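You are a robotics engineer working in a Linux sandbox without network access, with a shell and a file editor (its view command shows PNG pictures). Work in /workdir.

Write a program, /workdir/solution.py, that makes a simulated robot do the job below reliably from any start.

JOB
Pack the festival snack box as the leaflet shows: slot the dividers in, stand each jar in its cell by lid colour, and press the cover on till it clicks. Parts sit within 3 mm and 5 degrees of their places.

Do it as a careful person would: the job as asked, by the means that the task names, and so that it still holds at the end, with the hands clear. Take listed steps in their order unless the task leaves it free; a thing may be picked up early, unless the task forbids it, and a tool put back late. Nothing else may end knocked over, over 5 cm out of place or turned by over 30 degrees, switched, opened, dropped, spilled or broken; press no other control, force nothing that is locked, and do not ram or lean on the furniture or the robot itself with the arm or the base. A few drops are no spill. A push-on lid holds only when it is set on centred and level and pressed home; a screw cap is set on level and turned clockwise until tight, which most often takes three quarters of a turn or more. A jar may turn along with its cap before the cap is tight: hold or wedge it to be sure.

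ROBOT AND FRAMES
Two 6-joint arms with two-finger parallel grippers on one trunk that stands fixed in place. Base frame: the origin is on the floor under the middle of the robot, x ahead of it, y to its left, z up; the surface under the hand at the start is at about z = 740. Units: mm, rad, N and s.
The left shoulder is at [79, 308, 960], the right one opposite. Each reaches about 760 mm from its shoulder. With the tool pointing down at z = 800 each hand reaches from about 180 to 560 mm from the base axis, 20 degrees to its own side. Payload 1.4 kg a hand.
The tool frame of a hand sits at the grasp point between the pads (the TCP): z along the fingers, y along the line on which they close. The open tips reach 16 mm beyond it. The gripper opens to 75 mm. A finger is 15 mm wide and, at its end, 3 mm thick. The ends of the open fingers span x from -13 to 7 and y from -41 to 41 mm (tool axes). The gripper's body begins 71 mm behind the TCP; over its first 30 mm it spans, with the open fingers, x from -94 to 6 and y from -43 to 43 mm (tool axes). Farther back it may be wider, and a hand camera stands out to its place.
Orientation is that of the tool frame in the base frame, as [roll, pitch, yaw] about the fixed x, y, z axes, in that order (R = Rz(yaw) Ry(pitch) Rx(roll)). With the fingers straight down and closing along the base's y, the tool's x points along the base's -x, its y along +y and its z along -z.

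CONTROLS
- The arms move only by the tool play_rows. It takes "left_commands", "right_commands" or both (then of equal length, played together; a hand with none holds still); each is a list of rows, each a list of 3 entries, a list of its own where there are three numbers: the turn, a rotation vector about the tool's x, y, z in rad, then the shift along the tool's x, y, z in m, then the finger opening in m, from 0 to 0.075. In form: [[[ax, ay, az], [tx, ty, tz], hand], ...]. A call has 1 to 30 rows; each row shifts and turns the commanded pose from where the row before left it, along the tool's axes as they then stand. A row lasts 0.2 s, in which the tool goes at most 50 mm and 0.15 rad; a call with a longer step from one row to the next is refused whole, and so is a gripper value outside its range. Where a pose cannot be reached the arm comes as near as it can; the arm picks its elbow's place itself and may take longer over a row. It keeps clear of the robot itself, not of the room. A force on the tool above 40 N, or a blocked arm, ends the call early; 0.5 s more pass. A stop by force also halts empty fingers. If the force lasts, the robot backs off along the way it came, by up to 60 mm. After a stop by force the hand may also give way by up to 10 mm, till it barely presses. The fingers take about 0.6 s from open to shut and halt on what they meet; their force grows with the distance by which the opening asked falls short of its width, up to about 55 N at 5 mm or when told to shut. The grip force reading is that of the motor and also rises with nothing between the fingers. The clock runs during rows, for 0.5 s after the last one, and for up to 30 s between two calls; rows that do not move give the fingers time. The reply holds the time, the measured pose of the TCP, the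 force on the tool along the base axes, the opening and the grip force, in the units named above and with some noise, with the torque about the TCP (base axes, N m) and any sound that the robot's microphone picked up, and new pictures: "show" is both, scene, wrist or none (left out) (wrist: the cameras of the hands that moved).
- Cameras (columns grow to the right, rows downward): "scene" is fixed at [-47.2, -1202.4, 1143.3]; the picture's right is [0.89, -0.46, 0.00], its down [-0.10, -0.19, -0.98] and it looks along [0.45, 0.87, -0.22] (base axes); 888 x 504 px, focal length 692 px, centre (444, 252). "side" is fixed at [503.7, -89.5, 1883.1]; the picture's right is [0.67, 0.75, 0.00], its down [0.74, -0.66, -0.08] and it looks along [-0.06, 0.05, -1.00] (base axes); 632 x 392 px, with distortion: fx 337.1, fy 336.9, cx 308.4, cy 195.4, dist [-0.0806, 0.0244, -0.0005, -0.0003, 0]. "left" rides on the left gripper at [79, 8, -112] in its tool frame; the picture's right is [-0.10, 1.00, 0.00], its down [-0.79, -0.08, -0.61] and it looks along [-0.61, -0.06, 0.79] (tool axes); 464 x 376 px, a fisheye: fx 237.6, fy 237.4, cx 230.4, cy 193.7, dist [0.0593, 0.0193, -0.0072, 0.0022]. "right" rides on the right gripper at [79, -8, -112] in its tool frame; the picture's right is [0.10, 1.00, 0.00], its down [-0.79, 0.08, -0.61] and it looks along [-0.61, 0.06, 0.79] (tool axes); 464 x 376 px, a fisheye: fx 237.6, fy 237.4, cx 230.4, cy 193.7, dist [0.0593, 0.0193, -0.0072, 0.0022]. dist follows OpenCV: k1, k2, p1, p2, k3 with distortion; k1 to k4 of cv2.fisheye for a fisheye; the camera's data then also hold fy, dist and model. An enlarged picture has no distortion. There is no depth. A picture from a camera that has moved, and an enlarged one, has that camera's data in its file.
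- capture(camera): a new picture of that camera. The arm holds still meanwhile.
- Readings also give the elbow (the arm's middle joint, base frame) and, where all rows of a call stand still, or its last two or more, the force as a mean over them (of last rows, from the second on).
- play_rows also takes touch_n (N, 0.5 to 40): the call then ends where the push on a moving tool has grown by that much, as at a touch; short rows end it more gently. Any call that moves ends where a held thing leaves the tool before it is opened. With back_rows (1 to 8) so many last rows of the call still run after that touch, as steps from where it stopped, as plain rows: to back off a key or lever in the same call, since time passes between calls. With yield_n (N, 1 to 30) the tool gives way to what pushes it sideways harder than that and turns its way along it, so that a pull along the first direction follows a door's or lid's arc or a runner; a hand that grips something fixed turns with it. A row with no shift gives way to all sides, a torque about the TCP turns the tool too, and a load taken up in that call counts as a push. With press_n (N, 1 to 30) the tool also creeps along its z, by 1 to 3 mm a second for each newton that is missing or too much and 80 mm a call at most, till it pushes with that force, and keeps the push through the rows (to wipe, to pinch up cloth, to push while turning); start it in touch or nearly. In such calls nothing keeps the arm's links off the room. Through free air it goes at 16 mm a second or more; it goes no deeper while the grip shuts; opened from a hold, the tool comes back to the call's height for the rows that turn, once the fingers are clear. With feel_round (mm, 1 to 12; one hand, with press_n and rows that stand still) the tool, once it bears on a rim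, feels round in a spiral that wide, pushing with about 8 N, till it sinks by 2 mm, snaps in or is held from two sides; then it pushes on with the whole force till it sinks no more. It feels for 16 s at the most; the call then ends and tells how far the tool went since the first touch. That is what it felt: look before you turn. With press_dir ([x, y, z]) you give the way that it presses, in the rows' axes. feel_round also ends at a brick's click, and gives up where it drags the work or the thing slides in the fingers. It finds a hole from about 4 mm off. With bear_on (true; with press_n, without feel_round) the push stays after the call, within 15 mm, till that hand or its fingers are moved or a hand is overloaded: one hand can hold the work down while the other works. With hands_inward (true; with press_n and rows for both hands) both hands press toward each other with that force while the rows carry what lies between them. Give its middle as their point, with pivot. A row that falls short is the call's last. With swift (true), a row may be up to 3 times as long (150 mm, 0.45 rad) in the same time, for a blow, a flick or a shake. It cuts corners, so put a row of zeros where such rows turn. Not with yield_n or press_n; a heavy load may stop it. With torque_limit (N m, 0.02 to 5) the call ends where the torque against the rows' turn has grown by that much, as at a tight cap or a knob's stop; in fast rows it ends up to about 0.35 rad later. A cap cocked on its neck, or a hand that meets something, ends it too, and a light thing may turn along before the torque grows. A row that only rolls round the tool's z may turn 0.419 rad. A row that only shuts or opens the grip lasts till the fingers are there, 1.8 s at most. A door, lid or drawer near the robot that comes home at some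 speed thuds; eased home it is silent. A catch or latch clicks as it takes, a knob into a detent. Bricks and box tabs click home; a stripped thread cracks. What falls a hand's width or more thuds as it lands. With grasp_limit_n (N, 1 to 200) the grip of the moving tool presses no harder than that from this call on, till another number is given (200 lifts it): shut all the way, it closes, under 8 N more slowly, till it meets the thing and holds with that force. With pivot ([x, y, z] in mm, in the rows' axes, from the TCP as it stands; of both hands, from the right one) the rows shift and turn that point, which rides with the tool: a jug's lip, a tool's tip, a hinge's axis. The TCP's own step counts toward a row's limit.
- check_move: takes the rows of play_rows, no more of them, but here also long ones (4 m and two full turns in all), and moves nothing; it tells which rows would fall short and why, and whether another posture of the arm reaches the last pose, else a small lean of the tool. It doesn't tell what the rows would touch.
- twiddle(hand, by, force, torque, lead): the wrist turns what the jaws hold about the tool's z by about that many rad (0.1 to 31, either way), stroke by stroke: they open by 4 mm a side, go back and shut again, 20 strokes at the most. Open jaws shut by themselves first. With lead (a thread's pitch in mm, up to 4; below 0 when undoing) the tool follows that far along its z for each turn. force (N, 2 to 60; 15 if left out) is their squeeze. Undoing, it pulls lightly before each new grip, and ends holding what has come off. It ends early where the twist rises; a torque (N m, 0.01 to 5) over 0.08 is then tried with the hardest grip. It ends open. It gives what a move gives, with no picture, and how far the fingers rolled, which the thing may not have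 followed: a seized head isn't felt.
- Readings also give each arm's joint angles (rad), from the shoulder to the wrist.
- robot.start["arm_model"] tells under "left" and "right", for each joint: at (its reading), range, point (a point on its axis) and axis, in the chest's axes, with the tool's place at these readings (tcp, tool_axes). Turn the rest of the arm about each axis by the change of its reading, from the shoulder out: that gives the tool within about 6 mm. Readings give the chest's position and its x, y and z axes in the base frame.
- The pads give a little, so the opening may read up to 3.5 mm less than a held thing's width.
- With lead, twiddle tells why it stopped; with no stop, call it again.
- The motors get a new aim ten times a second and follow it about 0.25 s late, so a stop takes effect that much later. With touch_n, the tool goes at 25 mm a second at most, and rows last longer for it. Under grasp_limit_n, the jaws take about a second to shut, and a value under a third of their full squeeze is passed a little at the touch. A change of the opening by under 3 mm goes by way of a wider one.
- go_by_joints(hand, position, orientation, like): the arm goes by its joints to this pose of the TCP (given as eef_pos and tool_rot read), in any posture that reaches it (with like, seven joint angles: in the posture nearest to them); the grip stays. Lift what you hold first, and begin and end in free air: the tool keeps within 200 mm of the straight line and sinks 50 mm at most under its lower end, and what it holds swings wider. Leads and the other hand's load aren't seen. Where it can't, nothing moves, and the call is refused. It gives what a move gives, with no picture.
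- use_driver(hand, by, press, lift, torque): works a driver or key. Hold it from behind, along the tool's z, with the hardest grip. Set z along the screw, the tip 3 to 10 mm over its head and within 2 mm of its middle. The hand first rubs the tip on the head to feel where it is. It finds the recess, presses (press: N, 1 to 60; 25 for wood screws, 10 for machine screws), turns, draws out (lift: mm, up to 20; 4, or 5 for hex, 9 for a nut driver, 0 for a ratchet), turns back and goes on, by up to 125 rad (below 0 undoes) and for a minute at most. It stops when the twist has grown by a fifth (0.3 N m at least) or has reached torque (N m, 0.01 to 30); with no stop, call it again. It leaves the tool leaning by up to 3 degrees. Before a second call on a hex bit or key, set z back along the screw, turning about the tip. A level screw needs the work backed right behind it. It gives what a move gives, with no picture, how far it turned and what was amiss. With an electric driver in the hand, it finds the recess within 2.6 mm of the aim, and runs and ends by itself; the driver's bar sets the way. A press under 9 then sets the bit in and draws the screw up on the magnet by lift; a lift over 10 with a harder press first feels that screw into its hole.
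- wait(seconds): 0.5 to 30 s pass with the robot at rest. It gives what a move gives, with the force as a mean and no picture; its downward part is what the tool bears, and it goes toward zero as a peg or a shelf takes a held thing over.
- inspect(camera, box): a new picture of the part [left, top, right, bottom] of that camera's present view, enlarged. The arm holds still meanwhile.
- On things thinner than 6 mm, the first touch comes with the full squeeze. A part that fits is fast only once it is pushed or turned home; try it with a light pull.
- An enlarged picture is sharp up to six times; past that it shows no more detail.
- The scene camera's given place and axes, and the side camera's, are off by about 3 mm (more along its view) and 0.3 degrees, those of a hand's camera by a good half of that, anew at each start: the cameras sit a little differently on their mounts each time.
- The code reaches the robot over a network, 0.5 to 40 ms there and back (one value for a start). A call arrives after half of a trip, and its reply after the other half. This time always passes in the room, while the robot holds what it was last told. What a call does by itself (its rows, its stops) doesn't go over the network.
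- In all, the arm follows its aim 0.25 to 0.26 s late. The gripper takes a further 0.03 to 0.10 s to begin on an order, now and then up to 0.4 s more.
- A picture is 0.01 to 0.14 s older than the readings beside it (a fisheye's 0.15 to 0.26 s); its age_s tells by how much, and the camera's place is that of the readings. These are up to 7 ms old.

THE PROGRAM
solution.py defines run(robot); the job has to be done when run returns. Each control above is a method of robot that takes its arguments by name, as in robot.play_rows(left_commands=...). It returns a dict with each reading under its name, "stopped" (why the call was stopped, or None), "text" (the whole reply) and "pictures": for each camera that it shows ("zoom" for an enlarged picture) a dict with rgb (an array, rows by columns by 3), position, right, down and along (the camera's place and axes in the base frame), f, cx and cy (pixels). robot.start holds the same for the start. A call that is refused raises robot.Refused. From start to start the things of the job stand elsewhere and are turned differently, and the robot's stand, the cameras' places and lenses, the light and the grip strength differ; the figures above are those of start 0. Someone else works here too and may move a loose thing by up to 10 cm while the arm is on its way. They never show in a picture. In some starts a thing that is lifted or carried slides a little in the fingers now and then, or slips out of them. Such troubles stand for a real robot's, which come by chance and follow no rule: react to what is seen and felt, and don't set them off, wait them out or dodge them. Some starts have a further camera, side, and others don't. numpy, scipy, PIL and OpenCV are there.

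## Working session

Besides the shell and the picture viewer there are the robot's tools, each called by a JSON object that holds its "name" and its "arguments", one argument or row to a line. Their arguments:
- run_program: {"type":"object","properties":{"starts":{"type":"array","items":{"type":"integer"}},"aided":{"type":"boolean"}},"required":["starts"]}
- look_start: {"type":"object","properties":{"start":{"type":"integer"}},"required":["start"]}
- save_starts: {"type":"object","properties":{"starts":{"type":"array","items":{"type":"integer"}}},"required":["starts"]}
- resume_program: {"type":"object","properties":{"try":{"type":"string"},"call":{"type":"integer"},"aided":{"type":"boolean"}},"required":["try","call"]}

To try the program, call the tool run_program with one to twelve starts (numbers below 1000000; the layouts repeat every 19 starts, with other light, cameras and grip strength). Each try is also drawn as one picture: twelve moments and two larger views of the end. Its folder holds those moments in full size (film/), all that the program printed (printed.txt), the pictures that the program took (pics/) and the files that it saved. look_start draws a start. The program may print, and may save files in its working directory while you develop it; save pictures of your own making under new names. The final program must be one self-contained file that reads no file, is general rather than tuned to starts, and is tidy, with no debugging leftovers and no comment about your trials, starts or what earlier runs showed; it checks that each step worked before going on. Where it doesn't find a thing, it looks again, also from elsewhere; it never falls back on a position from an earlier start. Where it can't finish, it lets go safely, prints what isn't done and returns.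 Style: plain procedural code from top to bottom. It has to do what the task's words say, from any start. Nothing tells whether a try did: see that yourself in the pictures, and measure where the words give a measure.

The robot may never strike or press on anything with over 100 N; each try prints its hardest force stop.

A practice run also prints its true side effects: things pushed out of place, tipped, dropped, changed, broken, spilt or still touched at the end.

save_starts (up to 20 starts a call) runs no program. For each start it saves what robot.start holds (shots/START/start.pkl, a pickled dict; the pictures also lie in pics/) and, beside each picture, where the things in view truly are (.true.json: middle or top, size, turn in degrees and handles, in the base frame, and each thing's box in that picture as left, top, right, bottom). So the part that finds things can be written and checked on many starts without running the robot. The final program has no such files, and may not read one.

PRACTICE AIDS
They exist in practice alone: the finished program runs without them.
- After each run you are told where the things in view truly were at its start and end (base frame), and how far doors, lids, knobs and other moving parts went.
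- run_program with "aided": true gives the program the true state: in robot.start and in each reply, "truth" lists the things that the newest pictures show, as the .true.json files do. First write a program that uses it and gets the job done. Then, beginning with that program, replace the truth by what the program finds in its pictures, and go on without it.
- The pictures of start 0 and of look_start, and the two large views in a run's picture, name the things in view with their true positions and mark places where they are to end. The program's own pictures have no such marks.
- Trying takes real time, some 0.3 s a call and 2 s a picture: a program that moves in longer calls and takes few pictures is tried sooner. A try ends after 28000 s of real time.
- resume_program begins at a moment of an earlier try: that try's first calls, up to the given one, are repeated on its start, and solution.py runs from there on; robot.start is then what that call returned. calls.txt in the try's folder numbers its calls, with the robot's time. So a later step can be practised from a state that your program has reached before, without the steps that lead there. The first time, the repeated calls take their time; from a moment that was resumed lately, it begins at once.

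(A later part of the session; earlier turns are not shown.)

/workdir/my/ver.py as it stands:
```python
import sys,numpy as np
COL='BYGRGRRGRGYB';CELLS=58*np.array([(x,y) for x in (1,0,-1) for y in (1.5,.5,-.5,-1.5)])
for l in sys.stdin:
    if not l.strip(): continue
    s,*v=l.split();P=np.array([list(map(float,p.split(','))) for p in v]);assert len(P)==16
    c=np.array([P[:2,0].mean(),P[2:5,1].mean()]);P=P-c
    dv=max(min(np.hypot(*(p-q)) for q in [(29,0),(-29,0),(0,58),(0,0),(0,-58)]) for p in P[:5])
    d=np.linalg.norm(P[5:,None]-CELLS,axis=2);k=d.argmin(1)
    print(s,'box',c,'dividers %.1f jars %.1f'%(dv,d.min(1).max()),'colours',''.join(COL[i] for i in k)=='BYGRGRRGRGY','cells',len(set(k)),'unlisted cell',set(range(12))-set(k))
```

{"name": "run_program", "arguments": {
  "starts": [206,207,208,209,210,211,212,213,214,215,216,217]
}}

```text
start 206: the program ran to its end; ended at 1257 s after 496 calls; force stops 0; side effects: none; picture: runs/047_start206/film.png
truly, at the start (base frame, mm): long divider middle [392.0, 100.0, 766.0], turned -90.0 degrees; long divider middle [430.0, 100.0, 766.0], turned -90.0 degrees; short divider middle [382.0, 380.0, 766.0], turned -90.0 degrees; short divider middle [417.0, 380.0, 766.0], turned -90.0 degrees; short divider middle [452.0, 380.0, 766.0], turned -90.0 degrees; boondi jar middle [512.0, -225.0, 778.0], turned -90.0 degrees; laddu jar middle [657.0, -65.0, 778.0], turned 85.0 degrees; murukku jar middle [422.0, -150.0, 778.0], turned -90.0 degrees; chegodi jar middle [682.0, -209.0, 778.0], turned 55.0 degrees; murukku jar middle [512.0, -75.0, 778.0], turned -90.0 degrees; chegodi jar middle [392.0, -330.0, 778.0], turned 166.0 degrees; chegodi jar middle [602.0, -150.0, 778.0],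 turned -90.0 degrees; murukku jar middle [505.0, -288.0, 778.0], turned -105.0 degrees; chegodi jar middle [422.0, -75.0, 778.0], turned -90.0 degrees; murukku jar middle [640.0, -297.0, 778.0], turned 74.0 degrees; laddu jar middle [437.0, -247.0, 778.0], turned -13.0 degrees
truly, at the end (base frame, mm): long divider middle [597.0, 100.0, 770.0], turned -90.0 degrees; long divider middle [539.0, 100.0, 770.0], turned -90.0 degrees; short divider middle [568.0, 42.0, 770.0], turned 180.0 degrees; short divider middle [568.0, 100.0, 770.0], turned 180.0 degrees; short divider middle [568.0, 158.0, 770.0], turned 180.0 degrees; boondi jar middle [511.0, 14.0, 782.0], turned -32.0 degrees; laddu jar middle [509.0, 71.0, 782.0], turned 99.0 degrees; murukku jar middle [568.0, 188.0, 782.0], turned -91.0 degrees; chegodi jar middle [625.0, 13.0, 782.0], turned 114.0 degrees; murukku jar middle [626.0, 73.0, 782.0], turned -91.0 degrees; chegodi jar middle [509.0, 186.0, 782.0], turned -75.0 degrees; chegodi jar middle [567.0, 72.0, 782.0], turned -75.0 degrees; murukku jar middle [510.0, 130.0, 782.0], turned -106.0 degrees; chegodi jar middle [567.0, 129.0, 782.0], turned -91.0 degrees; murukku jar middle [568.0, 12.0, 782.0], turned 118.0 degrees; laddu jar middle [626.0, 129.0, 782.0], turned 75.0 degrees
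The box is packed and its cover has clicked.

start 207: the program ran to its end; ended at 1367 s after 556 calls; force stops 0; side effects: none; picture: runs/047_start207/film.png
truly, at the start (base frame, mm): long divider middle [342.0, 50.0, 766.0], turned -90.0 degrees; long divider middle [380.0, 50.0, 766.0], turned -90.0 degrees; short divider middle [332.0, 330.0, 766.0], turned -90.0 degrees; short divider middle [367.0, 330.0, 766.0], turned -90.0 degrees; short divider middle [402.0, 330.0, 766.0], turned -90.0 degrees; boondi jar middle [426.0, -261.0, 778.0], turned -89.0 degrees; laddu jar middle [526.0, -123.0, 778.0], turned -118.0 degrees; murukku jar middle [383.0, -201.0, 778.0], turned 95.0 degrees; chegodi jar middle [580.0, -280.0, 778.0], turned -18.0 degrees; murukku jar middle [461.0, -139.0, 778.0], turned 175.0 degrees; chegodi jar middle [372.0, -350.0, 778.0], turned -90.0 degrees; chegodi jar middle [630.0, -175.0, 778.0], turned 49.0 degrees; murukku jar middle [492.0, -338.0, 778.0], turned -73.0 degrees; chegodi jar middle [372.0, -125.0, 778.0], turned -90.0 degrees; murukku jar middle [615.0, -349.0, 778.0], turned -105.0 degrees; laddu jar middle [338.0, -273.0, 778.0], turned -131.0 degrees
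truly, at the end (base frame, mm): long divider middle [545.0, 50.0, 770.0], turned -90.0 degrees; long divider middle [488.0, 50.0, 770.0], turned -90.0 degrees; short divider middle [516.0, 50.0, 770.0], turned 180.0 degrees; short divider middle [517.0, 108.0, 770.0], turned 180.0 degrees; short divider middle [516.0, -8.0, 770.0], turned 0.0 degrees; boondi jar middle [458.0, -36.0, 782.0], turned 32.0 degrees; laddu jar middle [575.0, 79.0, 782.0], turned -118.0 degrees; murukku jar middle [516.0, 137.0, 782.0], turned 96.0 degrees; chegodi jar middle [515.0, 20.0, 782.0], turned 28.0 degrees; murukku jar middle [575.0, 21.0, 782.0], turned 176.0 degrees; chegodi jar middle [459.0, 137.0, 782.0], turned 31.0 degrees; chegodi jar middle [575.0, -37.0, 782.0], turned 79.0 degrees; murukku jar middle [517.0, -38.0, 782.0], turned 2.0 degrees; chegodi jar middle [516.0, 80.0, 782.0], turned -75.0 degrees; murukku jar middle [458.0, 78.0, 782.0], turned -74.0 degrees; laddu jar middle [458.0, 22.0, 782.0], turned -101.0 degrees
The box is packed and its cover has clicked.

start 208: the program ran to its end; ended at 1044 s after 412 calls; force stops 0; side effects: none; picture: runs/047_start208/film.png
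truly, at the start (base frame, mm): long divider middle [342.0, 150.0, 766.0], turned -90.0 degrees; long divider middle [380.0, 150.0, 766.0], turned -90.0 degrees; short divider middle [332.0, 430.0, 766.0], turned -90.0 degrees; short divider middle [367.0, 430.0, 766.0], turned -90.0 degrees; short divider middle [402.0, 430.0, 766.0], turned -90.0 degrees; boondi jar middle [454.0, -168.0, 778.0], turned -14.0 degrees; laddu jar middle [546.0, -66.0, 778.0], turned -172.0 degrees; murukku jar middle [372.0, -100.0, 778.0], turned -90.0 degrees; chegodi jar middle [582.0, -177.0, 778.0], turned 166.0 degrees; murukku jar middle [462.0, -25.0, 778.0], turned -90.0 degrees; chegodi jar middle [385.0, -239.0, 778.0], turned -6.0 degrees; chegodi jar middle [636.0, -89.0, 778.0], turned -139.0 degrees; murukku jar middle [462.0, -250.0, 778.0], turned -90.0 degrees; chegodi jar middle [372.0, -25.0, 778.0], turned -90.0 degrees; murukku jar middle [528.0, -286.0, 778.0], turned -31.0 degrees; laddu jar middle [371.0, -164.0, 778.0], turned 10.0 degrees
truly, at the end (base frame, mm): long divider middle [546.0, 150.0, 770.0], turned -90.0 degrees; long divider middle [488.0, 150.0, 770.0], turned -90.0 degrees; short divider middle [517.0, 93.0, 770.0], turned 180.0 degrees; short divider middle [517.0, 150.0, 770.0], turned 180.0 degrees; short divider middle [517.0, 208.0, 770.0], turned 180.0 degrees; boondi jar middle [458.0, 64.0, 782.0], turned -1.0 degrees; laddu jar middle [459.0, 122.0, 782.0], turned -176.0 degrees; murukku jar middle [518.0, 237.0, 782.0], turned 13.0 degrees; chegodi jar middle [460.0, 238.0, 782.0], turned 180.0 degrees; murukku jar middle [575.0, 121.0, 782.0], turned -92.0 degrees; chegodi jar middle [517.0, 179.0, 782.0], turned 82.0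 degrees; chegodi jar middle [517.0, 122.0, 782.0], turned -108.0 degrees; murukku jar middle [459.0, 179.0, 782.0], turned -1.0 degrees; chegodi jar middle [576.0, 62.0, 782.0], turned -92.0 degrees; murukku jar middle [516.0, 63.0, 782.0], turned -2.0 degrees; laddu jar middle [576.0, 180.0, 782.0], turned 23.0 degrees
The box is packed and its cover has clicked.

start 209: the program ran to its end; ended at 1031 s after 416 calls; force stops 0; side effects: none; picture: runs/047_start209/film.png
truly, at the start (base frame, mm): long divider middle [392.0, 0.0, 766.0], turned -90.0 degrees; long divider middle [430.0, 0.0, 766.0], turned -90.0 degrees; short divider middle [382.0, 280.0, 766.0], turned -90.0 degrees; short divider middle [417.0, 280.0, 766.0], turned -90.0 degrees; short divider middle [452.0, 280.0, 766.0], turned -90.0 degrees; boondi jar middle [512.0, -325.0, 778.0], turned -90.0 degrees; laddu jar middle [680.0, -200.0, 778.0], turned 146.0 degrees; murukku jar middle [422.0, -250.0, 778.0], turned -90.0 degrees; chegodi jar middle [602.0, -325.0, 778.0], turned -90.0 degrees; murukku jar middle [512.0, -175.0, 778.0], turned -90.0 degrees; chegodi jar middle [447.0, -407.0, 778.0], turned 117.0 degrees; chegodi jar middle [670.0, -281.0, 778.0], turned -43.0 degrees; murukku jar middle [539.0, -391.0, 778.0], turned 131.0 degrees; chegodi jar middle [422.0, -175.0, 778.0], turned -90.0 degrees; murukku jar middle [697.0, -365.0, 778.0], turned 57.0 degrees; laddu jar middle [422.0, -325.0, 778.0], turned -90.0 degrees
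truly, at the end (base frame, mm): long divider middle [539.0, 0.0, 770.0], turned -90.0 degrees; long divider middle [597.0, 0.0, 770.0], turned -90.0 degrees; short divider middle [567.0, 58.0, 770.0], turned 180.0 degrees; short divider middle [567.0, -1.0, 770.0], turned 180.0 degrees; short divider middle [567.0, -58.0, 770.0], turned 180.0 degrees; boondi jar middle [627.0, 87.0, 782.0], turned -106.0 degrees; laddu jar middle [626.0, 29.0, 782.0], turned 146.0 degrees; murukku jar middle [510.0, 30.0, 782.0], turned -75.0 degrees; chegodi jar middle [625.0, -88.0, 782.0], turned -45.0 degrees; murukku jar middle [569.0, -88.0, 782.0], turned -45.0 degrees; chegodi jar middle [568.0, -29.0, 782.0], turned -153.0 degrees; chegodi jar middle [568.0, 29.0, 782.0], turned 2.0 degrees; murukku jar middle [568.0, 86.0, 782.0], turned 145.0 degrees; chegodi jar middle [509.0, 88.0, 782.0], turned -91.0 degrees; murukku jar middle [626.0, -29.0, 782.0], turned 86.0 degrees; laddu jar middle [510.0, -29.0, 782.0], turned -60.0 degrees
The box is packed and its cover has clicked.

start 210: the program ran to its end; ended at 1258 s after 487 calls; force stops 0; side effects: none; picture: runs/047_start210/film.png
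truly, at the start (base frame, mm): long divider middle [392.0, 150.0, 766.0], turned -90.0 degrees; long divider middle [430.0, 150.0, 766.0], turned -90.0 degrees; short divider middle [382.0, 430.0, 766.0], turned -90.0 degrees; short divider middle [417.0, 430.0, 766.0], turned -90.0 degrees; short divider middle [452.0, 430.0, 766.0], turned -90.0 degrees; boondi jar middle [512.0, -175.0, 778.0], turned -90.0 degrees; laddu jar middle [602.0, -25.0, 778.0], turned -90.0 degrees; murukku jar middle [422.0, -100.0, 778.0], turned -90.0 degrees; chegodi jar middle [667.0, -116.0, 778.0], turned -1.0 degrees; murukku jar middle [483.0, -8.0, 778.0], turned -13.0 degrees; chegodi jar middle [410.0, -267.0, 778.0], turned 103.0 degrees; chegodi jar middle [664.0, -42.0, 778.0], turned 86.0 degrees; murukku jar middle [512.0, -250.0, 778.0], turned -90.0 degrees; chegodi jar middle [422.0, -25.0, 778.0], turned -90.0 degrees; murukku jar middle [612.0, -201.0, 778.0], turned 34.0 degrees; laddu jar middle [441.0, -174.0, 778.0], turned 163.0 degrees
truly, at the end (base frame, mm): long divider middle [597.0, 150.0, 770.0], turned -90.0 degrees; long divider middle [539.0, 150.0, 770.0], turned 90.0 degrees; short divider middle [567.0, 92.0, 770.0], turned -180.0 degrees; short divider middle [567.0, 150.0, 770.0], turned 180.0 degrees; short divider middle [567.0, 208.0, 770.0], turned 180.0 degrees; boondi jar middle [510.0, 62.0, 782.0], turned -60.0 degrees; laddu jar middle [509.0, 120.0, 782.0], turned -90.0 degrees; murukku jar middle [626.0, 122.0, 782.0], turned -90.0 degrees; chegodi jar middle [568.0, 122.0, 782.0], turned 14.0 degrees; murukku jar middle [568.0, 238.0, 782.0], turned 63.0 degrees; chegodi jar middle [567.0, 179.0, 782.0], turned -167.0 degrees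; chegodi jar middle [511.0, 238.0, 782.0], turned 71.0 degrees; murukku jar middle [510.0, 178.0, 782.0], turned -15.0 degrees; chegodi jar middle [625.0, 63.0, 782.0], turned -135.0 degrees; murukku jar middle [567.0, 63.0, 782.0], turned 79.0 degrees; laddu jar middle [625.0, 179.0, 782.0], turned 163.0 degrees
The box is packed and its cover has clicked.

start 211: the program ran to its end; ended at 1030 s after 407 calls; force stops 0; side effects: none; picture: runs/047_start211/film.png
truly, at the start (base frame, mm): long divider middle [392.0, 0.0, 766.0], turned -90.0 degrees; long divider middle [430.0, 0.0, 766.0], turned -90.0 degrees; short divider middle [382.0, 280.0, 766.0], turned -90.0 degrees; short divider middle [417.0, 280.0, 766.0], turned -90.0 degrees; short divider middle [452.0, 280.0, 766.0], turned -90.0 degrees; boondi jar middle [522.0, -333.0, 778.0], turned -6.0 degrees; laddu jar middle [571.0, -185.0, 778.0], turned 55.0 degrees; murukku jar middle [422.0, -250.0, 778.0], turned -90.0 degrees; chegodi jar middle [692.0, -274.0, 778.0], turned -67.0 degrees; murukku jar middle [499.0, -187.0, 778.0], turned 171.0 degrees; chegodi jar middle [442.0, -427.0, 778.0], turned 101.0 degrees; chegodi jar middle [602.0, -250.0, 778.0], turned -90.0 degrees; murukku jar middle [512.0, -400.0, 778.0], turned -90.0 degrees; chegodi jar middle [435.0, -179.0, 778.0], turned 85.0 degrees; murukku jar middle [644.0, -352.0, 778.0], turned 93.0 degrees; laddu jar middle [422.0, -325.0, 778.0], turned -90.0 degrees
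truly, at the end (base frame, mm): long divider middle [597.0, -1.0, 770.0], turned -90.0 degrees; long divider middle [539.0, -1.0, 770.0], turned -90.0 degrees; short divider middle [568.0, 57.0, 770.0], turned 0.0 degrees; short divider middle [568.0, -1.0, 770.0], turned 0.0 degrees; short divider middle [568.0, -59.0, 770.0], turned 0.0 degrees; boondi jar middle [509.0, -88.0, 782.0], turned -155.0 degrees; laddu jar middle [626.0, 27.0, 782.0], turned 115.0 degrees; murukku jar middle [510.0, 28.0, 782.0], turned -45.0 degrees; chegodi jar middle [511.0, 86.0, 782.0], turned -21.0 degrees; murukku jar middle [569.0, -88.0, 782.0], turned -144.0 degrees; chegodi jar middle [570.0, -29.0, 782.0], turned 147.0 degrees; chegodi jar middle [626.0, -87.0, 782.0], turned -59.0 degrees; murukku jar middle [569.0, 86.0, 782.0], turned 16.0 degrees; chegodi jar middle [568.0, 29.0, 782.0], turned 80.0 degrees; murukku jar middle [626.0, -30.0, 782.0], turned 124.0 degrees; laddu jar middle [510.0, -29.0, 782.0], turned -59.0 degrees
The box is packed and its cover has clicked.

start 212: the program ran to its end; ended at 927 s after 376 calls; force stops 0; side effects: none; picture: runs/047_start212/film.png
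truly, at the start (base frame, mm): long divider middle [292.0, 0.0, 766.0], turned -90.0 degrees; long divider middle [330.0, 0.0, 766.0], turned -90.0 degrees; short divider middle [282.0, 280.0, 766.0], turned -90.0 degrees; short divider middle [317.0, 280.0, 766.0], turned -90.0 degrees; short divider middle [352.0, 280.0, 766.0], turned -90.0 degrees; boondi jar middle [412.0, -325.0, 778.0], turned -90.0 degrees; laddu jar middle [546.0, -171.0, 778.0], turned 176.0 degrees; murukku jar middle [347.0, -242.0, 778.0], turned 1.0 degrees; chegodi jar middle [482.0, -313.0, 778.0], turned -42.0 degrees; murukku jar middle [445.0, -192.0, 778.0], turned 92.0 degrees; chegodi jar middle [264.0, -390.0, 778.0], turned 137.0 degrees; chegodi jar middle [583.0, -267.0, 778.0], turned -72.0 degrees; murukku jar middle [423.0, -428.0, 778.0], turned -118.0 degrees; chegodi jar middle [322.0, -175.0, 778.0], turned -90.0 degrees; murukku jar middle [545.0, -430.0, 778.0], turned -134.0 degrees; laddu jar middle [294.0, -315.0, 778.0], turned 2.0 degrees
truly, at the end (base frame, mm): long divider middle [496.0, 0.0, 770.0], turned -90.0 degrees; long divider middle [438.0, 0.0, 770.0], turned -90.0 degrees; short divider middle [467.0, 0.0, 770.0], turned 0.0 degrees; short divider middle [467.0, 58.0, 770.0], turned 0.0 degrees; short divider middle [467.0, -58.0, 770.0], turned 0.0 degrees; boondi jar middle [525.0, 86.0, 782.0], turned -91.0 degrees; laddu jar middle [525.0, 28.0, 782.0], turned -155.0 degrees; murukku jar middle [468.0, -87.0, 782.0], turned -46.0 degrees; chegodi jar middle [468.0, -29.0, 782.0], turned 2.0 degrees; murukku jar middle [526.0, -29.0, 782.0], turned 121.0 degrees; chegodi jar middle [525.0, -88.0, 782.0], turned 75.0 degrees; chegodi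 jar middle [467.0, 30.0, 782.0], turned -28.0 degrees; murukku jar middle [410.0, 29.0, 782.0], turned -134.0 degrees; chegodi jar middle [411.0, 87.0, 782.0], turned 44.0 degrees; murukku jar middle [468.0, 87.0, 782.0], turned -74.0 degrees; laddu jar middle [410.0, -28.0, 782.0], turned 121.0 degrees
The box is packed and its cover has clicked.

start 213: the program ran to its end; ended at 988 s after 391 calls; force stops 0; side effects: none; picture: runs/047_start213/film.png
truly, at the start (base frame, mm): long divider middle [292.0, 50.0, 766.0], turned -90.0 degrees; long divider middle [330.0, 50.0, 766.0], turned -90.0 degrees; short divider middle [282.0, 330.0, 766.0], turned -90.0 degrees; short divider middle [317.0, 330.0, 766.0], turned -90.0 degrees; short divider middle [352.0, 330.0, 766.0], turned -90.0 degrees; boondi jar middle [412.0, -275.0, 778.0], turned -90.0 degrees; laddu jar middle [475.0, -123.0, 778.0], turned -90.0 degrees; murukku jar middle [322.0, -200.0, 778.0], turned -90.0 degrees; chegodi jar middle [483.0, -286.0, 778.0], turned -179.0 degrees; murukku jar middle [412.0, -125.0, 778.0], turned -90.0 degrees; chegodi jar middle [271.0, -365.0, 778.0], turned -75.0 degrees; chegodi jar middle [575.0, -260.0, 778.0], turned -105.0 degrees; murukku jar middle [364.0, -363.0, 778.0], turned -77.0 degrees; chegodi jar middle [322.0, -125.0, 778.0], turned -90.0 degrees; murukku jar middle [554.0, -386.0, 778.0], turned -70.0 degrees; laddu jar middle [322.0, -275.0, 778.0], turned -90.0 degrees
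truly, at the end (base frame, mm): long divider middle [496.0, 50.0, 770.0], turned -90.0 degrees; long divider middle [438.0, 50.0, 770.0], turned -90.0 degrees; short divider middle [467.0, -8.0, 770.0], turned -180.0 degrees; short divider middle [466.0, 51.0, 770.0], turned -180.0 degrees; short divider middle [466.0, 109.0, 770.0], turned 180.0 degrees; boondi jar middle [408.0, -36.0, 782.0], turned -45.0 degrees; laddu jar middle [525.0, 79.0, 782.0], turned -90.0 degrees; murukku jar middle [468.0, 137.0, 782.0], turned -90.0 degrees; chegodi jar middle [467.0, 79.0, 782.0], turned -135.0 degrees; murukku jar middle [525.0, 21.0, 782.0], turned -90.0 degrees; chegodi jar middle [466.0, 20.0, 782.0], turned -15.0 degrees; chegodi jar middle [408.0, 138.0, 782.0], turned -60.0 degrees; murukku jar middle [467.0, -38.0, 782.0], turned 58.0 degrees; chegodi jar middle [525.0, -37.0, 782.0], turned -75.0 degrees; murukku jar middle [408.0, 80.0, 782.0], turned -24.0 degrees; laddu jar middle [409.0, 21.0, 782.0], turned -120.0 degrees
The box is packed and its cover has clicked.

start 214: the program ran to its end; ended at 1138 s after 452 calls; force stops 0; side effects: none; picture: runs/047_start214/film.png
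truly, at the start (base frame, mm): long divider middle [392.0, 150.0, 766.0], turned -90.0 degrees; long divider middle [430.0, 150.0, 766.0], turned -90.0 degrees; short divider middle [382.0, 430.0, 766.0], turned -90.0 degrees; short divider middle [417.0, 430.0, 766.0], turned -90.0 degrees; short divider middle [452.0, 430.0, 766.0], turned -90.0 degrees; boondi jar middle [512.0, -175.0, 778.0], turned -90.0 degrees; laddu jar middle [688.0, -50.0, 778.0], turned -77.0 degrees; murukku jar middle [422.0, -100.0, 778.0], turned -90.0 degrees; chegodi jar middle [602.0, -175.0, 778.0], turned -90.0 degrees; murukku jar middle [531.0, -31.0, 778.0], turned 10.0 degrees; chegodi jar middle [409.0, -267.0, 778.0], turned -163.0 degrees; chegodi jar middle [693.0, -138.0, 778.0], turned -102.0 degrees; murukku jar middle [512.0, -250.0, 778.0], turned -90.0 degrees; chegodi jar middle [422.0, -25.0, 778.0], turned -90.0 degrees; murukku jar middle [624.0, -269.0, 778.0], turned -167.0 degrees; laddu jar middle [445.0, -163.0, 778.0], turned 176.0 degrees
truly, at the end (base frame, mm): long divider middle [596.0, 151.0, 770.0], turned -90.0 degrees; long divider middle [538.0, 151.0, 770.0], turned -90.0 degrees; short divider middle [567.0, 92.0, 770.0], turned 180.0 degrees; short divider middle [567.0, 150.0, 770.0], turned 180.0 degrees; short divider middle [567.0, 208.0, 770.0], turned 180.0 degrees; boondi jar middle [511.0, 64.0, 782.0], turned -58.0 degrees; laddu jar middle [510.0, 121.0, 782.0], turned -30.0 degrees; murukku jar middle [627.0, 121.0, 782.0], turned -88.0 degrees; chegodi jar middle [510.0, 238.0, 782.0], turned -88.0 degrees; murukku jar middle [569.0, 237.0, 782.0], turned -18.0 degrees; chegodi jar middle [569.0, 179.0, 782.0], turned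 -70.0 degrees; chegodi jar middle [569.0, 121.0, 782.0], turned -86.0 degrees; murukku jar middle [510.0, 179.0, 782.0], turned -103.0 degrees; chegodi jar middle [625.0, 63.0, 782.0], turned -118.0 degrees; murukku jar middle [569.0, 64.0, 782.0], turned -105.0 degrees; laddu jar middle [626.0, 179.0, 782.0], turned -107.0 degrees
The box is packed and its cover has clicked.

start 215: the program ran to its end; ended at 1149 s after 450 calls; force stops 0; side effects: none; picture: runs/047_start215/film.png
truly, at the start (base frame, mm): long divider middle [392.0, 50.0, 766.0], turned -90.0 degrees; long divider middle [430.0, 50.0, 766.0], turned -90.0 degrees; short divider middle [382.0, 330.0, 766.0], turned -90.0 degrees; short divider middle [417.0, 330.0, 766.0], turned -90.0 degrees; short divider middle [452.0, 330.0, 766.0], turned -90.0 degrees; boondi jar middle [484.0, -298.0, 778.0], turned 4.0 degrees; laddu jar middle [667.0, -167.0, 778.0], turned 30.0 degrees; murukku jar middle [422.0, -200.0, 778.0], turned -90.0 degrees; chegodi jar middle [568.0, -265.0, 778.0], turned -108.0 degrees; murukku jar middle [483.0, -140.0, 778.0], turned 93.0 degrees; chegodi jar middle [384.0, -382.0, 778.0], turned -51.0 degrees; chegodi jar middle [602.0, -200.0, 778.0], turned -90.0 degrees; murukku jar middle [458.0, -383.0, 778.0], turned -95.0 degrees; chegodi jar middle [422.0, -125.0, 778.0], turned -90.0 degrees; murukku jar middle [642.0, -337.0, 778.0], turned 167.0 degrees; laddu jar middle [422.0, -275.0, 778.0], turned -90.0 degrees
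truly, at the end (base frame, mm): long divider middle [596.0, 50.0, 770.0], turned -90.0 degrees; long divider middle [539.0, 50.0, 770.0], turned -90.0 degrees; short divider middle [567.0, 108.0, 770.0], turned 180.0 degrees; short divider middle [567.0, 50.0, 770.0], turned -180.0 degrees; short divider middle [568.0, -8.0, 770.0], turned 180.0 degrees; boondi jar middle [509.0, -37.0, 782.0], turned 35.0 degrees; laddu jar middle [511.0, 21.0, 782.0], turned 46.0 degrees; murukku jar middle [568.0, 137.0, 782.0], turned -89.0 degrees; chegodi jar middle [568.0, 21.0, 782.0], turned -77.0 degrees; murukku jar middle [627.0, 21.0, 782.0], turned 95.0 degrees; chegodi jar middle [509.0, 137.0, 782.0], turned 54.0 degrees; chegodi jar middle [626.0, -37.0, 782.0], turned -14.0 degrees; murukku jar middle [509.0, 78.0, 782.0], turned -18.0 degrees; chegodi jar middle [568.0, 79.0, 782.0], turned -89.0 degrees; murukku jar middle [568.0, -37.0, 782.0], turned -131.0 degrees; laddu jar middle [625.0, 79.0, 782.0], turned 1.0 degrees
The box is packed and its cover has clicked.

start 216: the program ran to its end; ended at 1201 s after 467 calls; force stops 0; side effects: none; picture: runs/047_start216/film.png
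truly, at the start (base frame, mm): long divider middle [342.0, 200.0, 766.0], turned -90.0 degrees; long divider middle [380.0, 200.0, 766.0], turned -90.0 degrees; short divider middle [332.0, 480.0, 766.0], turned -90.0 degrees; short divider middle [367.0, 480.0, 766.0], turned -90.0 degrees; short divider middle [402.0, 480.0, 766.0], turned -90.0 degrees; boondi jar middle [462.0, -125.0, 778.0], turned -90.0 degrees; laddu jar middle [552.0, 25.0, 778.0], turned -90.0 degrees; murukku jar middle [372.0, -50.0, 778.0], turned -90.0 degrees; chegodi jar middle [636.0, -132.0, 778.0], turned -28.0 degrees; murukku jar middle [466.0, 42.0, 778.0], turned 10.0 degrees; chegodi jar middle [356.0, -225.0, 778.0], turned 26.0 degrees; chegodi jar middle [578.0, -43.0, 778.0], turned 152.0 degrees; murukku jar middle [444.0, -223.0, 778.0], turned -124.0 degrees; chegodi jar middle [367.0, 12.0, 778.0], turned -9.0 degrees; murukku jar middle [561.0, -152.0, 778.0], turned -100.0 degrees; laddu jar middle [381.0, -136.0, 778.0], turned 88.0 degrees
truly, at the end (base frame, mm): long divider middle [546.0, 200.0, 770.0], turned -90.0 degrees; long divider middle [488.0, 200.0, 770.0], turned -90.0 degrees; short divider middle [517.0, 142.0, 770.0], turned 180.0 degrees; short divider middle [517.0, 200.0, 770.0], turned 180.0 degrees; short divider middle [517.0, 258.0, 770.0], turned 180.0 degrees; boondi jar middle [459.0, 113.0, 782.0], turned -75.0 degrees; laddu jar middle [459.0, 172.0, 782.0], turned -29.0 degrees; murukku jar middle [518.0, 287.0, 782.0], turned 0.0 degrees; chegodi jar middle [460.0, 288.0, 782.0], turned 63.0 degrees; murukku jar middle [575.0, 170.0, 782.0], turned -5.0 degrees; chegodi jar middle [516.0, 229.0, 782.0], turned 130.0 degrees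; chegodi jar middle [518.0, 172.0, 782.0], turned -148.0 degrees; murukku jar middle [459.0, 229.0, 782.0], turned -20.0 degrees; chegodi jar middle [575.0, 114.0, 782.0], turned -8.0 degrees; murukku jar middle [517.0, 114.0, 782.0], turned -100.0 degrees; laddu jar middle [576.0, 229.0, 782.0], turned 90.0 degrees
The box is packed and its cover has clicked.

start 217: the program ran to its end; ended at 1001 s after 392 calls; force stops 0; side effects: none; picture: runs/047_start217/film.png
truly, at the start (base frame, mm): long divider middle [292.0, 50.0, 766.0], turned -90.0 degrees; long divider middle [330.0, 50.0, 766.0], turned -90.0 degrees; short divider middle [282.0, 330.0, 766.0], turned -90.0 degrees; short divider middle [317.0, 330.0, 766.0], turned -90.0 degrees; short divider middle [352.0, 330.0, 766.0], turned -90.0 degrees; boondi jar middle [412.0, -275.0, 778.0], turned -90.0 degrees; laddu jar middle [535.0, -124.0, 778.0], turned 39.0 degrees; murukku jar middle [322.0, -200.0, 778.0], turned -90.0 degrees; chegodi jar middle [515.0, -289.0, 778.0], turned -163.0 degrees; murukku jar middle [412.0, -125.0, 778.0], turned -90.0 degrees; chegodi jar middle [298.0, -369.0, 778.0], turned -105.0 degrees; chegodi jar middle [485.0, -214.0, 778.0], turned -5.0 degrees; murukku jar middle [383.0, -344.0, 778.0], turned -98.0 degrees; chegodi jar middle [322.0, -125.0, 778.0], turned -90.0 degrees; murukku jar middle [534.0, -383.0, 778.0], turned -90.0 degrees; laddu jar middle [276.0, -287.0, 778.0], turned 65.0 degrees
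truly, at the end (base frame, mm): long divider middle [496.0, 51.0, 770.0], turned -90.0 degrees; long divider middle [438.0, 50.0, 770.0], turned -90.0 degrees; short divider middle [467.0, -8.0, 770.0], turned -180.0 degrees; short divider middle [467.0, 51.0, 770.0], turned -180.0 degrees; short divider middle [467.0, 108.0, 770.0], turned -180.0 degrees; boondi jar middle [410.0, -36.0, 782.0], turned -45.0 degrees; laddu jar middle [525.0, 79.0, 782.0], turned 69.0 degrees; murukku jar middle [468.0, -36.0, 782.0], turned 15.0 degrees; chegodi jar middle [468.0, 80.0, 782.0], turned -118.0 degrees; murukku jar middle [468.0, 137.0, 782.0], turned -104.0 degrees; chegodi jar middle [468.0, 22.0, 782.0], turned -46.0 degrees; chegodi jar middle [408.0, 138.0, 782.0], turned 25.0 degrees; murukku jar middle [409.0, 79.0, 782.0], turned -68.0 degrees; chegodi jar middle [525.0, -37.0, 782.0], turned -76.0 degrees; murukku jar middle [525.0, 21.0, 782.0], turned -45.0 degrees; laddu jar middle [410.0, 21.0, 782.0], turned 35.0 degrees
The box is packed and its cover has clicked.
```

```bash
cd /workdir && md5sum solution.py my/solution_run046.py && python my/ver.py <<'EOF'
206 597,100 539,100 568,42 568,100 568,158 511,14 509,71 568,188 625,13 626,73 509,186 567,72 510,130 567,129 568,12 626,129
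207 545,50 488,50 516,50 517,108 516,-8 458,-36 575,79 516,137 515,20 575,21 459,137 575,-37 517,-38 516,80 458,78 458,22
208 546,150 488,150 517,93 517,150 517,208 458,64 459,122 518,237 460,238 575,121 517,179 517,122 459,179 576,62 516,63 576,180
209 539,0 597,0 567,58 567,-1 567,-58 627,87 626,29 510,30 625,-88 569,-88 568,-29 568,29 568,86 509,88 626,-29 510,-29
210 597,150 539,150 567,92 567,150 567,208 510,62 509,120 626,122 568,122 568,238 567,179 511,238 510,178 625,63 567,63 625,179
211 597,-1 539,-1 568,57 568,-1 568,-59 509,-88 626,27 510,28 511,86 569,-88 570,-29 626,-87 569,86 568,29 626,-30 510,-29
212 496,0 438,0 467,0 467,58 467,-58 525,86 525,28 468,-87 468,-29 526,-29 525,-88 467,30 410,29 411,87 468,87 410,-28
213 496,50 438,50 467,-8 466,51 466,109 408,-36 525,79 468,137 467,79 525,21 466,20 408,138 467,-38 525,-37 408,80 409,21
214 596,151 538,151 567,92 567,150 567,208 511,64 510,121 627,121 510,238 569,237 569,179 569,121 510,179 625,63 569,64 626,179
215 596,50 539,50 567,108 567,50 568,-8 509,-37 511,21 568,137 568,21 627,21 509,137 626,-37 509,78 568,79 568,-37 625,79
216 546,200 488,200 517,142 517,200 517,258 459,113 459,172 518,287 460,288 575,170 516,229 518,172 459,229 575,114 517,114 576,229
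217 496,51 438,50 467,-8 467,51 467,108 410,-36 525,79 468,-36 468,80 468,137 468,22 408,138 409,79 525,-37 525,21 410,21
EOF
```

```text
646d6e811bf2149e2e8912d41b0b28d7  solution.py
646d6e811bf2149e2e8912d41b0b28d7  my/solution_run046.py
206 box [568. 100.] dividers 0.0 jars 2.0 colours True cells 11 unlisted cell {0}
207 box [516.5  50. ] dividers 0.5 jars 1.8 colours True cells 11 unlisted cell {0}
208 box [517.         150.33333333] dividers 0.7 jars 1.7 colours True cells 11 unlisted cell {0}
209 box [ 5.68000000e+02 -3.33333333e-01] dividers 1.2 jars 1.7 colours True cells 11 unlisted cell {11}
210 box [568. 150.] dividers 1.0 jars 1.4 colours True cells 11 unlisted cell {0}
211 box [568.  -1.] dividers 0.0 jars 2.2 colours True cells 11 unlisted cell {0}
212 box [467.   0.] dividers 0.0 jars 2.0 colours True cells 11 unlisted cell {11}
213 box [467.          50.66666667] dividers 1.1 jars 1.9 colours True cells 11 unlisted cell {0}
214 box [567. 150.] dividers 1.0 jars 2.2 colours True cells 11 unlisted cell {0}
215 box [567.5  50. ] dividers 0.5 jars 1.5 colours True cells 11 unlisted cell {0}
216 box [517. 200.] dividers 0.0 jars 1.4 colours True cells 11 unlisted cell {0}
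217 box [467.          50.33333333] dividers 0.7 jars 1.2 colours True cells 11 unlisted cell {0}
```

```bash
cd /workdir && cat my/ver.py; echo ------; cat my/ev.py; echo ------; python my/ev.py 047; echo -----; cat my/last.py; echo -----; cat my/around.py; python my/last.py 047
```

```text
import sys,numpy as np
COL='BYGRGRRGRGYB';CELLS=58*np.array([(x,y) for x in (1,0,-1) for y in (1.5,.5,-.5,-1.5)])
for l in sys.stdin:
    if not l.strip(): continue
    s,*v=l.split();P=np.array([list(map(float,p.split(','))) for p in v]);assert len(P)==16
    c=np.array([P[:2,0].mean(),P[2:5,1].mean()]);P=P-c
    dv=max(min(np.hypot(*(p-q)) for q in [(29,0),(-29,0),(0,58),(0,0),(0,-58)]) for p in P[:5])
    d=np.linalg.norm(P[5:,None]-CELLS,axis=2);k=d.argmin(1)
    print(s,'box',c,'dividers %.1f jars %.1f'%(dv,d.min(1).max()),'colours',''.join(COL[i] for i in k)=='BYGRGRRGRGY','cells',len(set(k)),'unlisted cell',set(range(12))-set(k))
------
import sys,glob
for d in sorted(glob.glob(f'/workdir/runs/{sys.argv[1]}_start*')):
    C=[l.split() for l in open(d+'/calls.txt')]
    print(d.split('/')[-1],len(C),'joints',[int(c[0]) for c in C if c[3]=='go_by_joints'],'long gaps',[(int(b[0]),round(float(b[1])-float(a[1]))) for a,b in zip(C,C[1:]) if float(b[1])-float(a[1])>14],'extra',[' '.join(c) for c in C if len(c)>4][:3])
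------
047_start206 496 joints [489, 490] long gaps [] extra []
047_start207 556 joints [549, 550] long gaps [] extra []
047_start208 412 joints [129, 130, 405, 406] long gaps [(137, 26)] extra []
047_start209 416 joints [409, 410] long gaps [] extra []
047_start210 487 joints [480, 481] long gaps [] extra []
047_start211 407 joints [400, 401] long gaps [] extra []
047_start212 376 joints [369, 370] long gaps [] extra []
047_start213 391 joints [384, 385] long gaps [] extra []
047_start214 452 joints [445, 446] long gaps [] extra []
047_start215 450 joints [443, 444] long gaps [] extra []
047_start216 467 joints [460, 461] long gaps [] extra []
047_start217 392 joints [385, 386] long gaps [] extra []
-----
import sys,glob,os,cv2,numpy as np
for back,out in ((2,'a'),(1,'b')):
    ims=[]
    for d in sorted(glob.glob(f'/workdir/runs/{sys.argv[1]}_start*')):
        fs=sorted(glob.glob(d+'/pics/*_zoom.png'),key=lambda f:int(os.path.basename(f).split('_')[0]))
        im=cv2.resize(cv2.imread(fs[-back]),(400,400),interpolation=cv2.INTER_AREA);cv2.putText(im,d.split('start')[1],(4,392),0,.7,(0,255,255),2);ims.append(im)
    while len(ims)%4: ims.append(ims[0]*0)
    cv2.imwrite(f'/workdir/my/{out}.png',np.vstack([np.hstack(ims[i:i+4]) for i in range(0,len(ims),4)]))
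-----
import sys,glob,os,cv2,numpy as np
d=f'/workdir/runs/{sys.argv[1]}';n=int(sys.argv[2])
C=[int(l.split()[0]) for l in open(d+'/calls.txt') if 'inspect' in l]
fs=sorted(glob.glob(d+'/pics/*_zoom.png'),key=lambda f:int(os.path.basename(f).split('_')[0]))
k=np.searchsorted(C,n);ims=[]
for c,f in list(zip(C,fs))[k-4:k+4]:
    im=cv2.resize(cv2.imread(f),(330,330),interpolation=cv2.INTER_AREA);cv2.putText(im,str(c),(4,322),0,.7,(0,255,255),2);ims.append(im)
cv2.imwrite('/workdir/my/a.png',np.vstack([np.hstack(ims[:4]),np.hstack(ims[4:])]))
```

View /workdir/my/b.png

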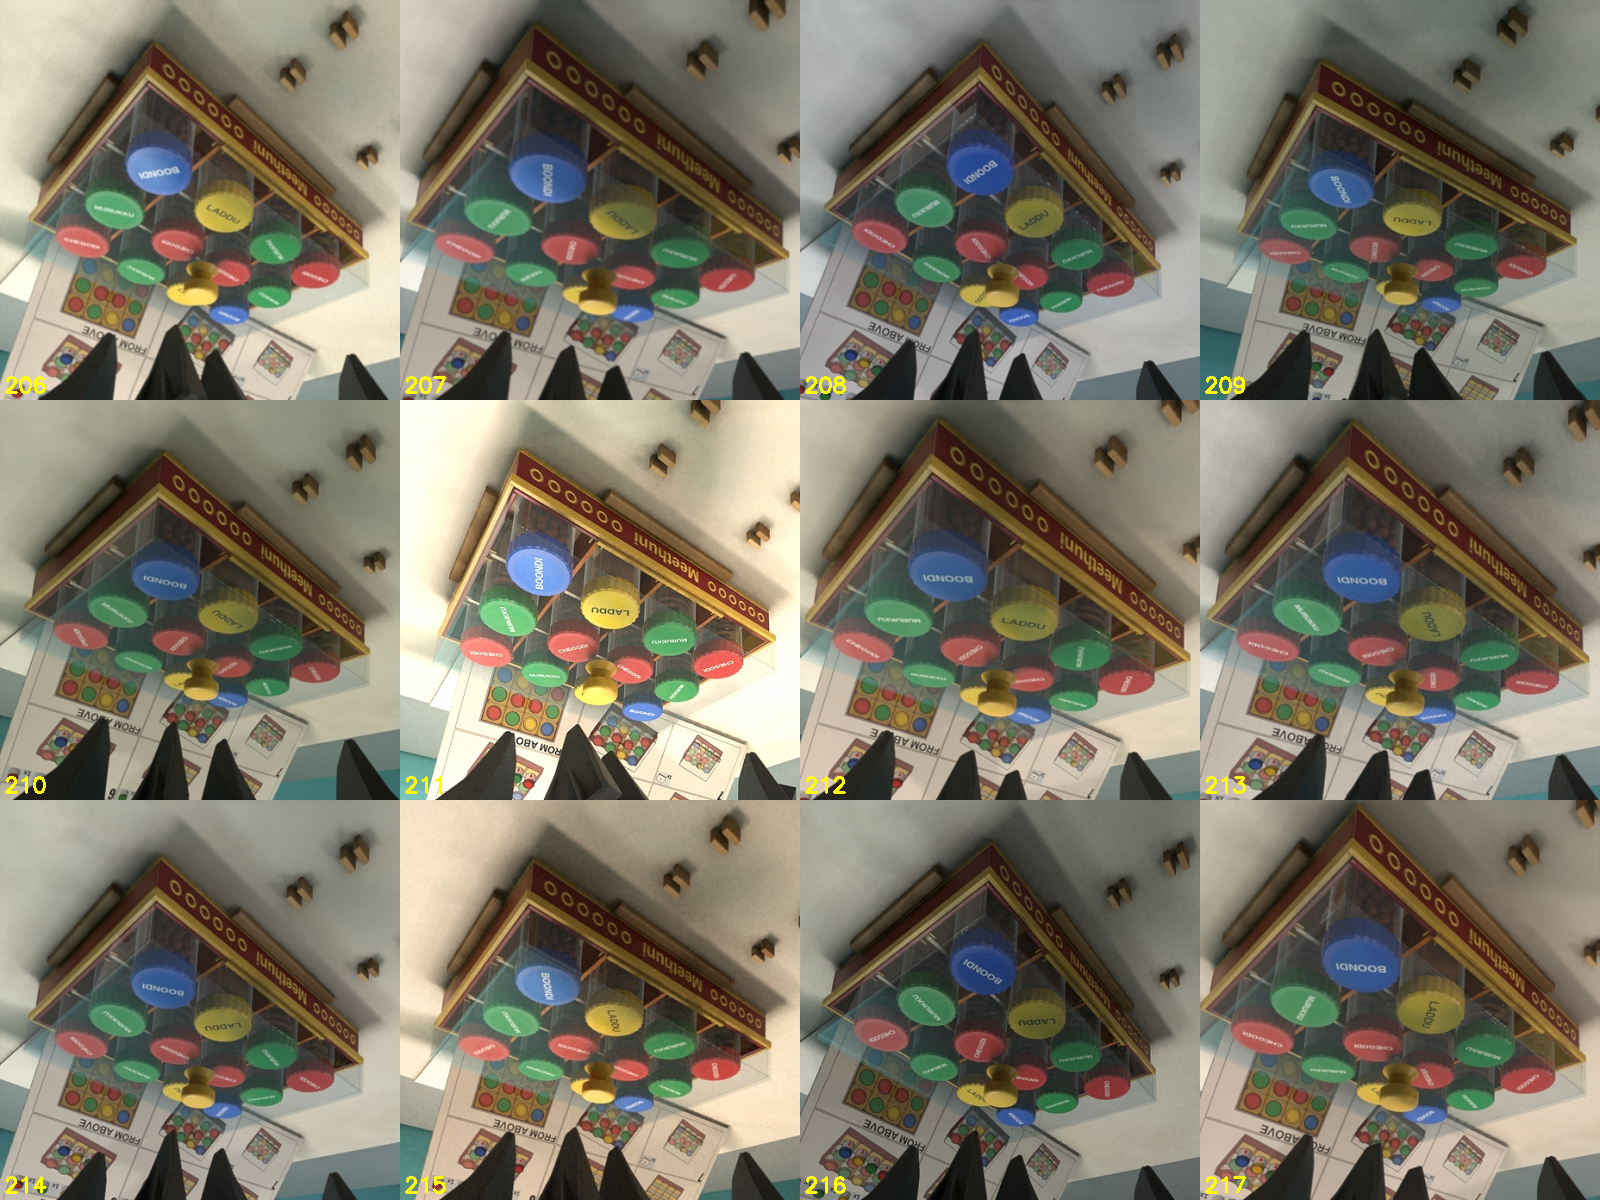

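```bash
cd /workdir && for d in runs/047_start*; do echo "== $d"; cat $d/printed.txt; done; python my/around.py 047_start208 129; sed -n 110,145p runs/047_start208/calls.txt
```

```text
== runs/047_start206
The box is packed and its cover has clicked.
== runs/047_start207
The box is packed and its cover has clicked.
== runs/047_start208
The box is packed and its cover has clicked.
== runs/047_start209
The box is packed and its cover has clicked.
== runs/047_start210
The box is packed and its cover has clicked.
== runs/047_start211
The box is packed and its cover has clicked.
== runs/047_start212
The box is packed and its cover has clicked.
== runs/047_start213
The box is packed and its cover has clicked.
== runs/047_start214
The box is packed and its cover has clicked.
== runs/047_start215
The box is packed and its cover has clicked.
== runs/047_start216
The box is packed and its cover has clicked.
== runs/047_start217
The box is packed and its cover has clicked.
110 315.3 s play_rows
111 319.0 s play_rows
112 319.0 s inspect
113 319.4 s inspect
114 326.4 s play_rows
115 329.0 s play_rows
116 331.3 s play_rows
117 332.6 s play_rows
118 335.4 s play_rows
119 335.4 s inspect
120 335.8 s inspect
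121 342.2 s play_rows
122 348.8 s play_rows
123 350.3 s play_rows
124 350.3 s inspect
125 353.4 s play_rows
126 353.4 s inspect
127 355.0 s play_rows
128 357.5 s play_rows
129 358.2 s go_by_joints
130 358.9 s go_by_joints
131 363.3 s play_rows
132 363.3 s inspect
133 366.9 s play_rows
134 366.9 s inspect
135 372.1 s play_rows
136 372.1 s inspect
137 398.2 s play_rows
138 399.4 s play_rows
139 399.4 s inspect
140 402.4 s play_rows
141 402.4 s inspect
142 403.9 s play_rows
143 410.8 s play_rows
144 413.0 s play_rows
145 418.9 s play_rows
```

View /workdir/my/a.png

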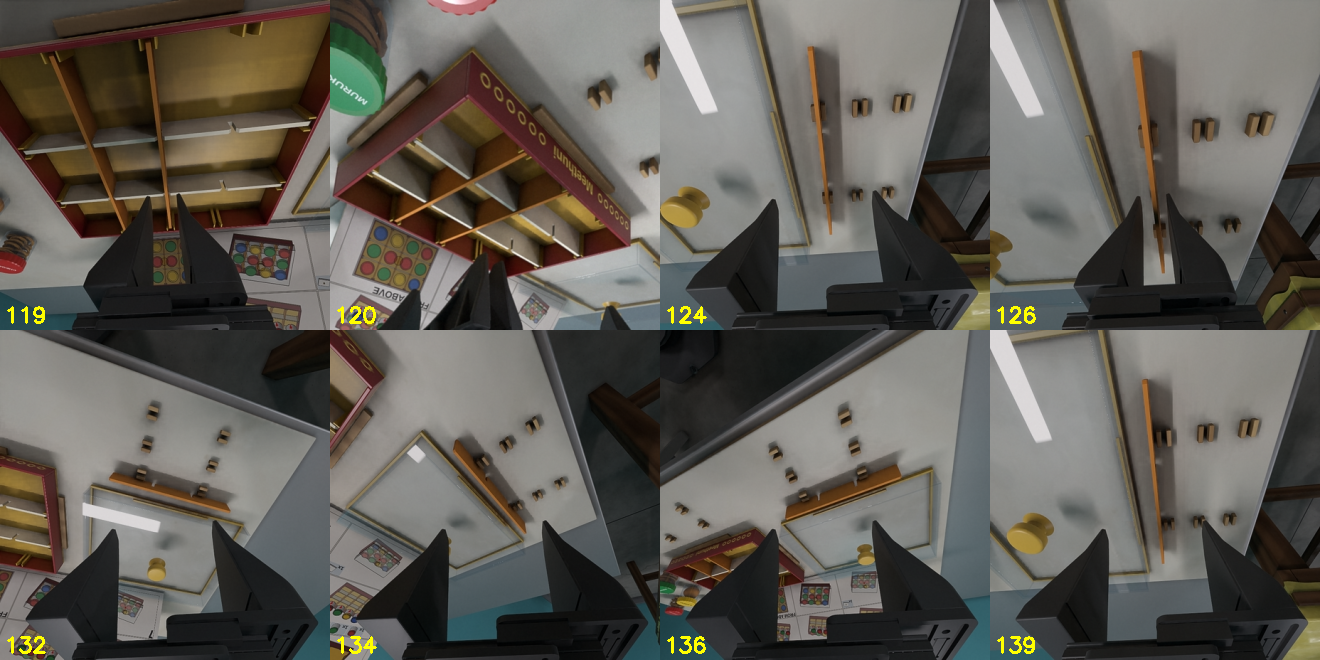

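```bash
cd /workdir && ls runs/047_start207 runs/047_start207/film; tail -2 runs/047_start207/calls.txt; python - <<'EOF'
import glob,os,cv2,numpy as np
d='/workdir/runs/047_start207'
C=[int(l.split()[0]) for l in open(d+'/calls.txt') if 'inspect' in l]
fs=sorted(glob.glob(d+'/pics/*_zoom.png'),key=lambda f:int(os.path.basename(f).split('_')[0]))
print(len(C),len(fs))
ims=[]
for c,f in zip(C,fs):
    im=cv2.resize(cv2.imread(f),(140,140),interpolation=cv2.INTER_AREA);cv2.putText(im,str(c),(2,136),0,.5,(0,255,255),1);ims.append(im)
while len(ims)%14: ims.append(ims[0]*0)
cv2.imwrite('/workdir/my/c207.png',np.vstack([np.hstack(ims[i:i+14]) for i in range(0,len(ims),14)]))
EOF
```

```text
runs/047_start207:
calls.txt
film
film.png
pics
printed.txt
solution.py

runs/047_start207/film:
00_0s.png
01_47s.png
02_95s.png
03_143s.png
04_210s.png
05_297s.png
06_432s.png
07_608s.png
08_843s.png
09_993s.png
10_1169s.png
11_1367s.png
555 1361.0 s play_rows
556 1366.6 s play_rows
198 198
```

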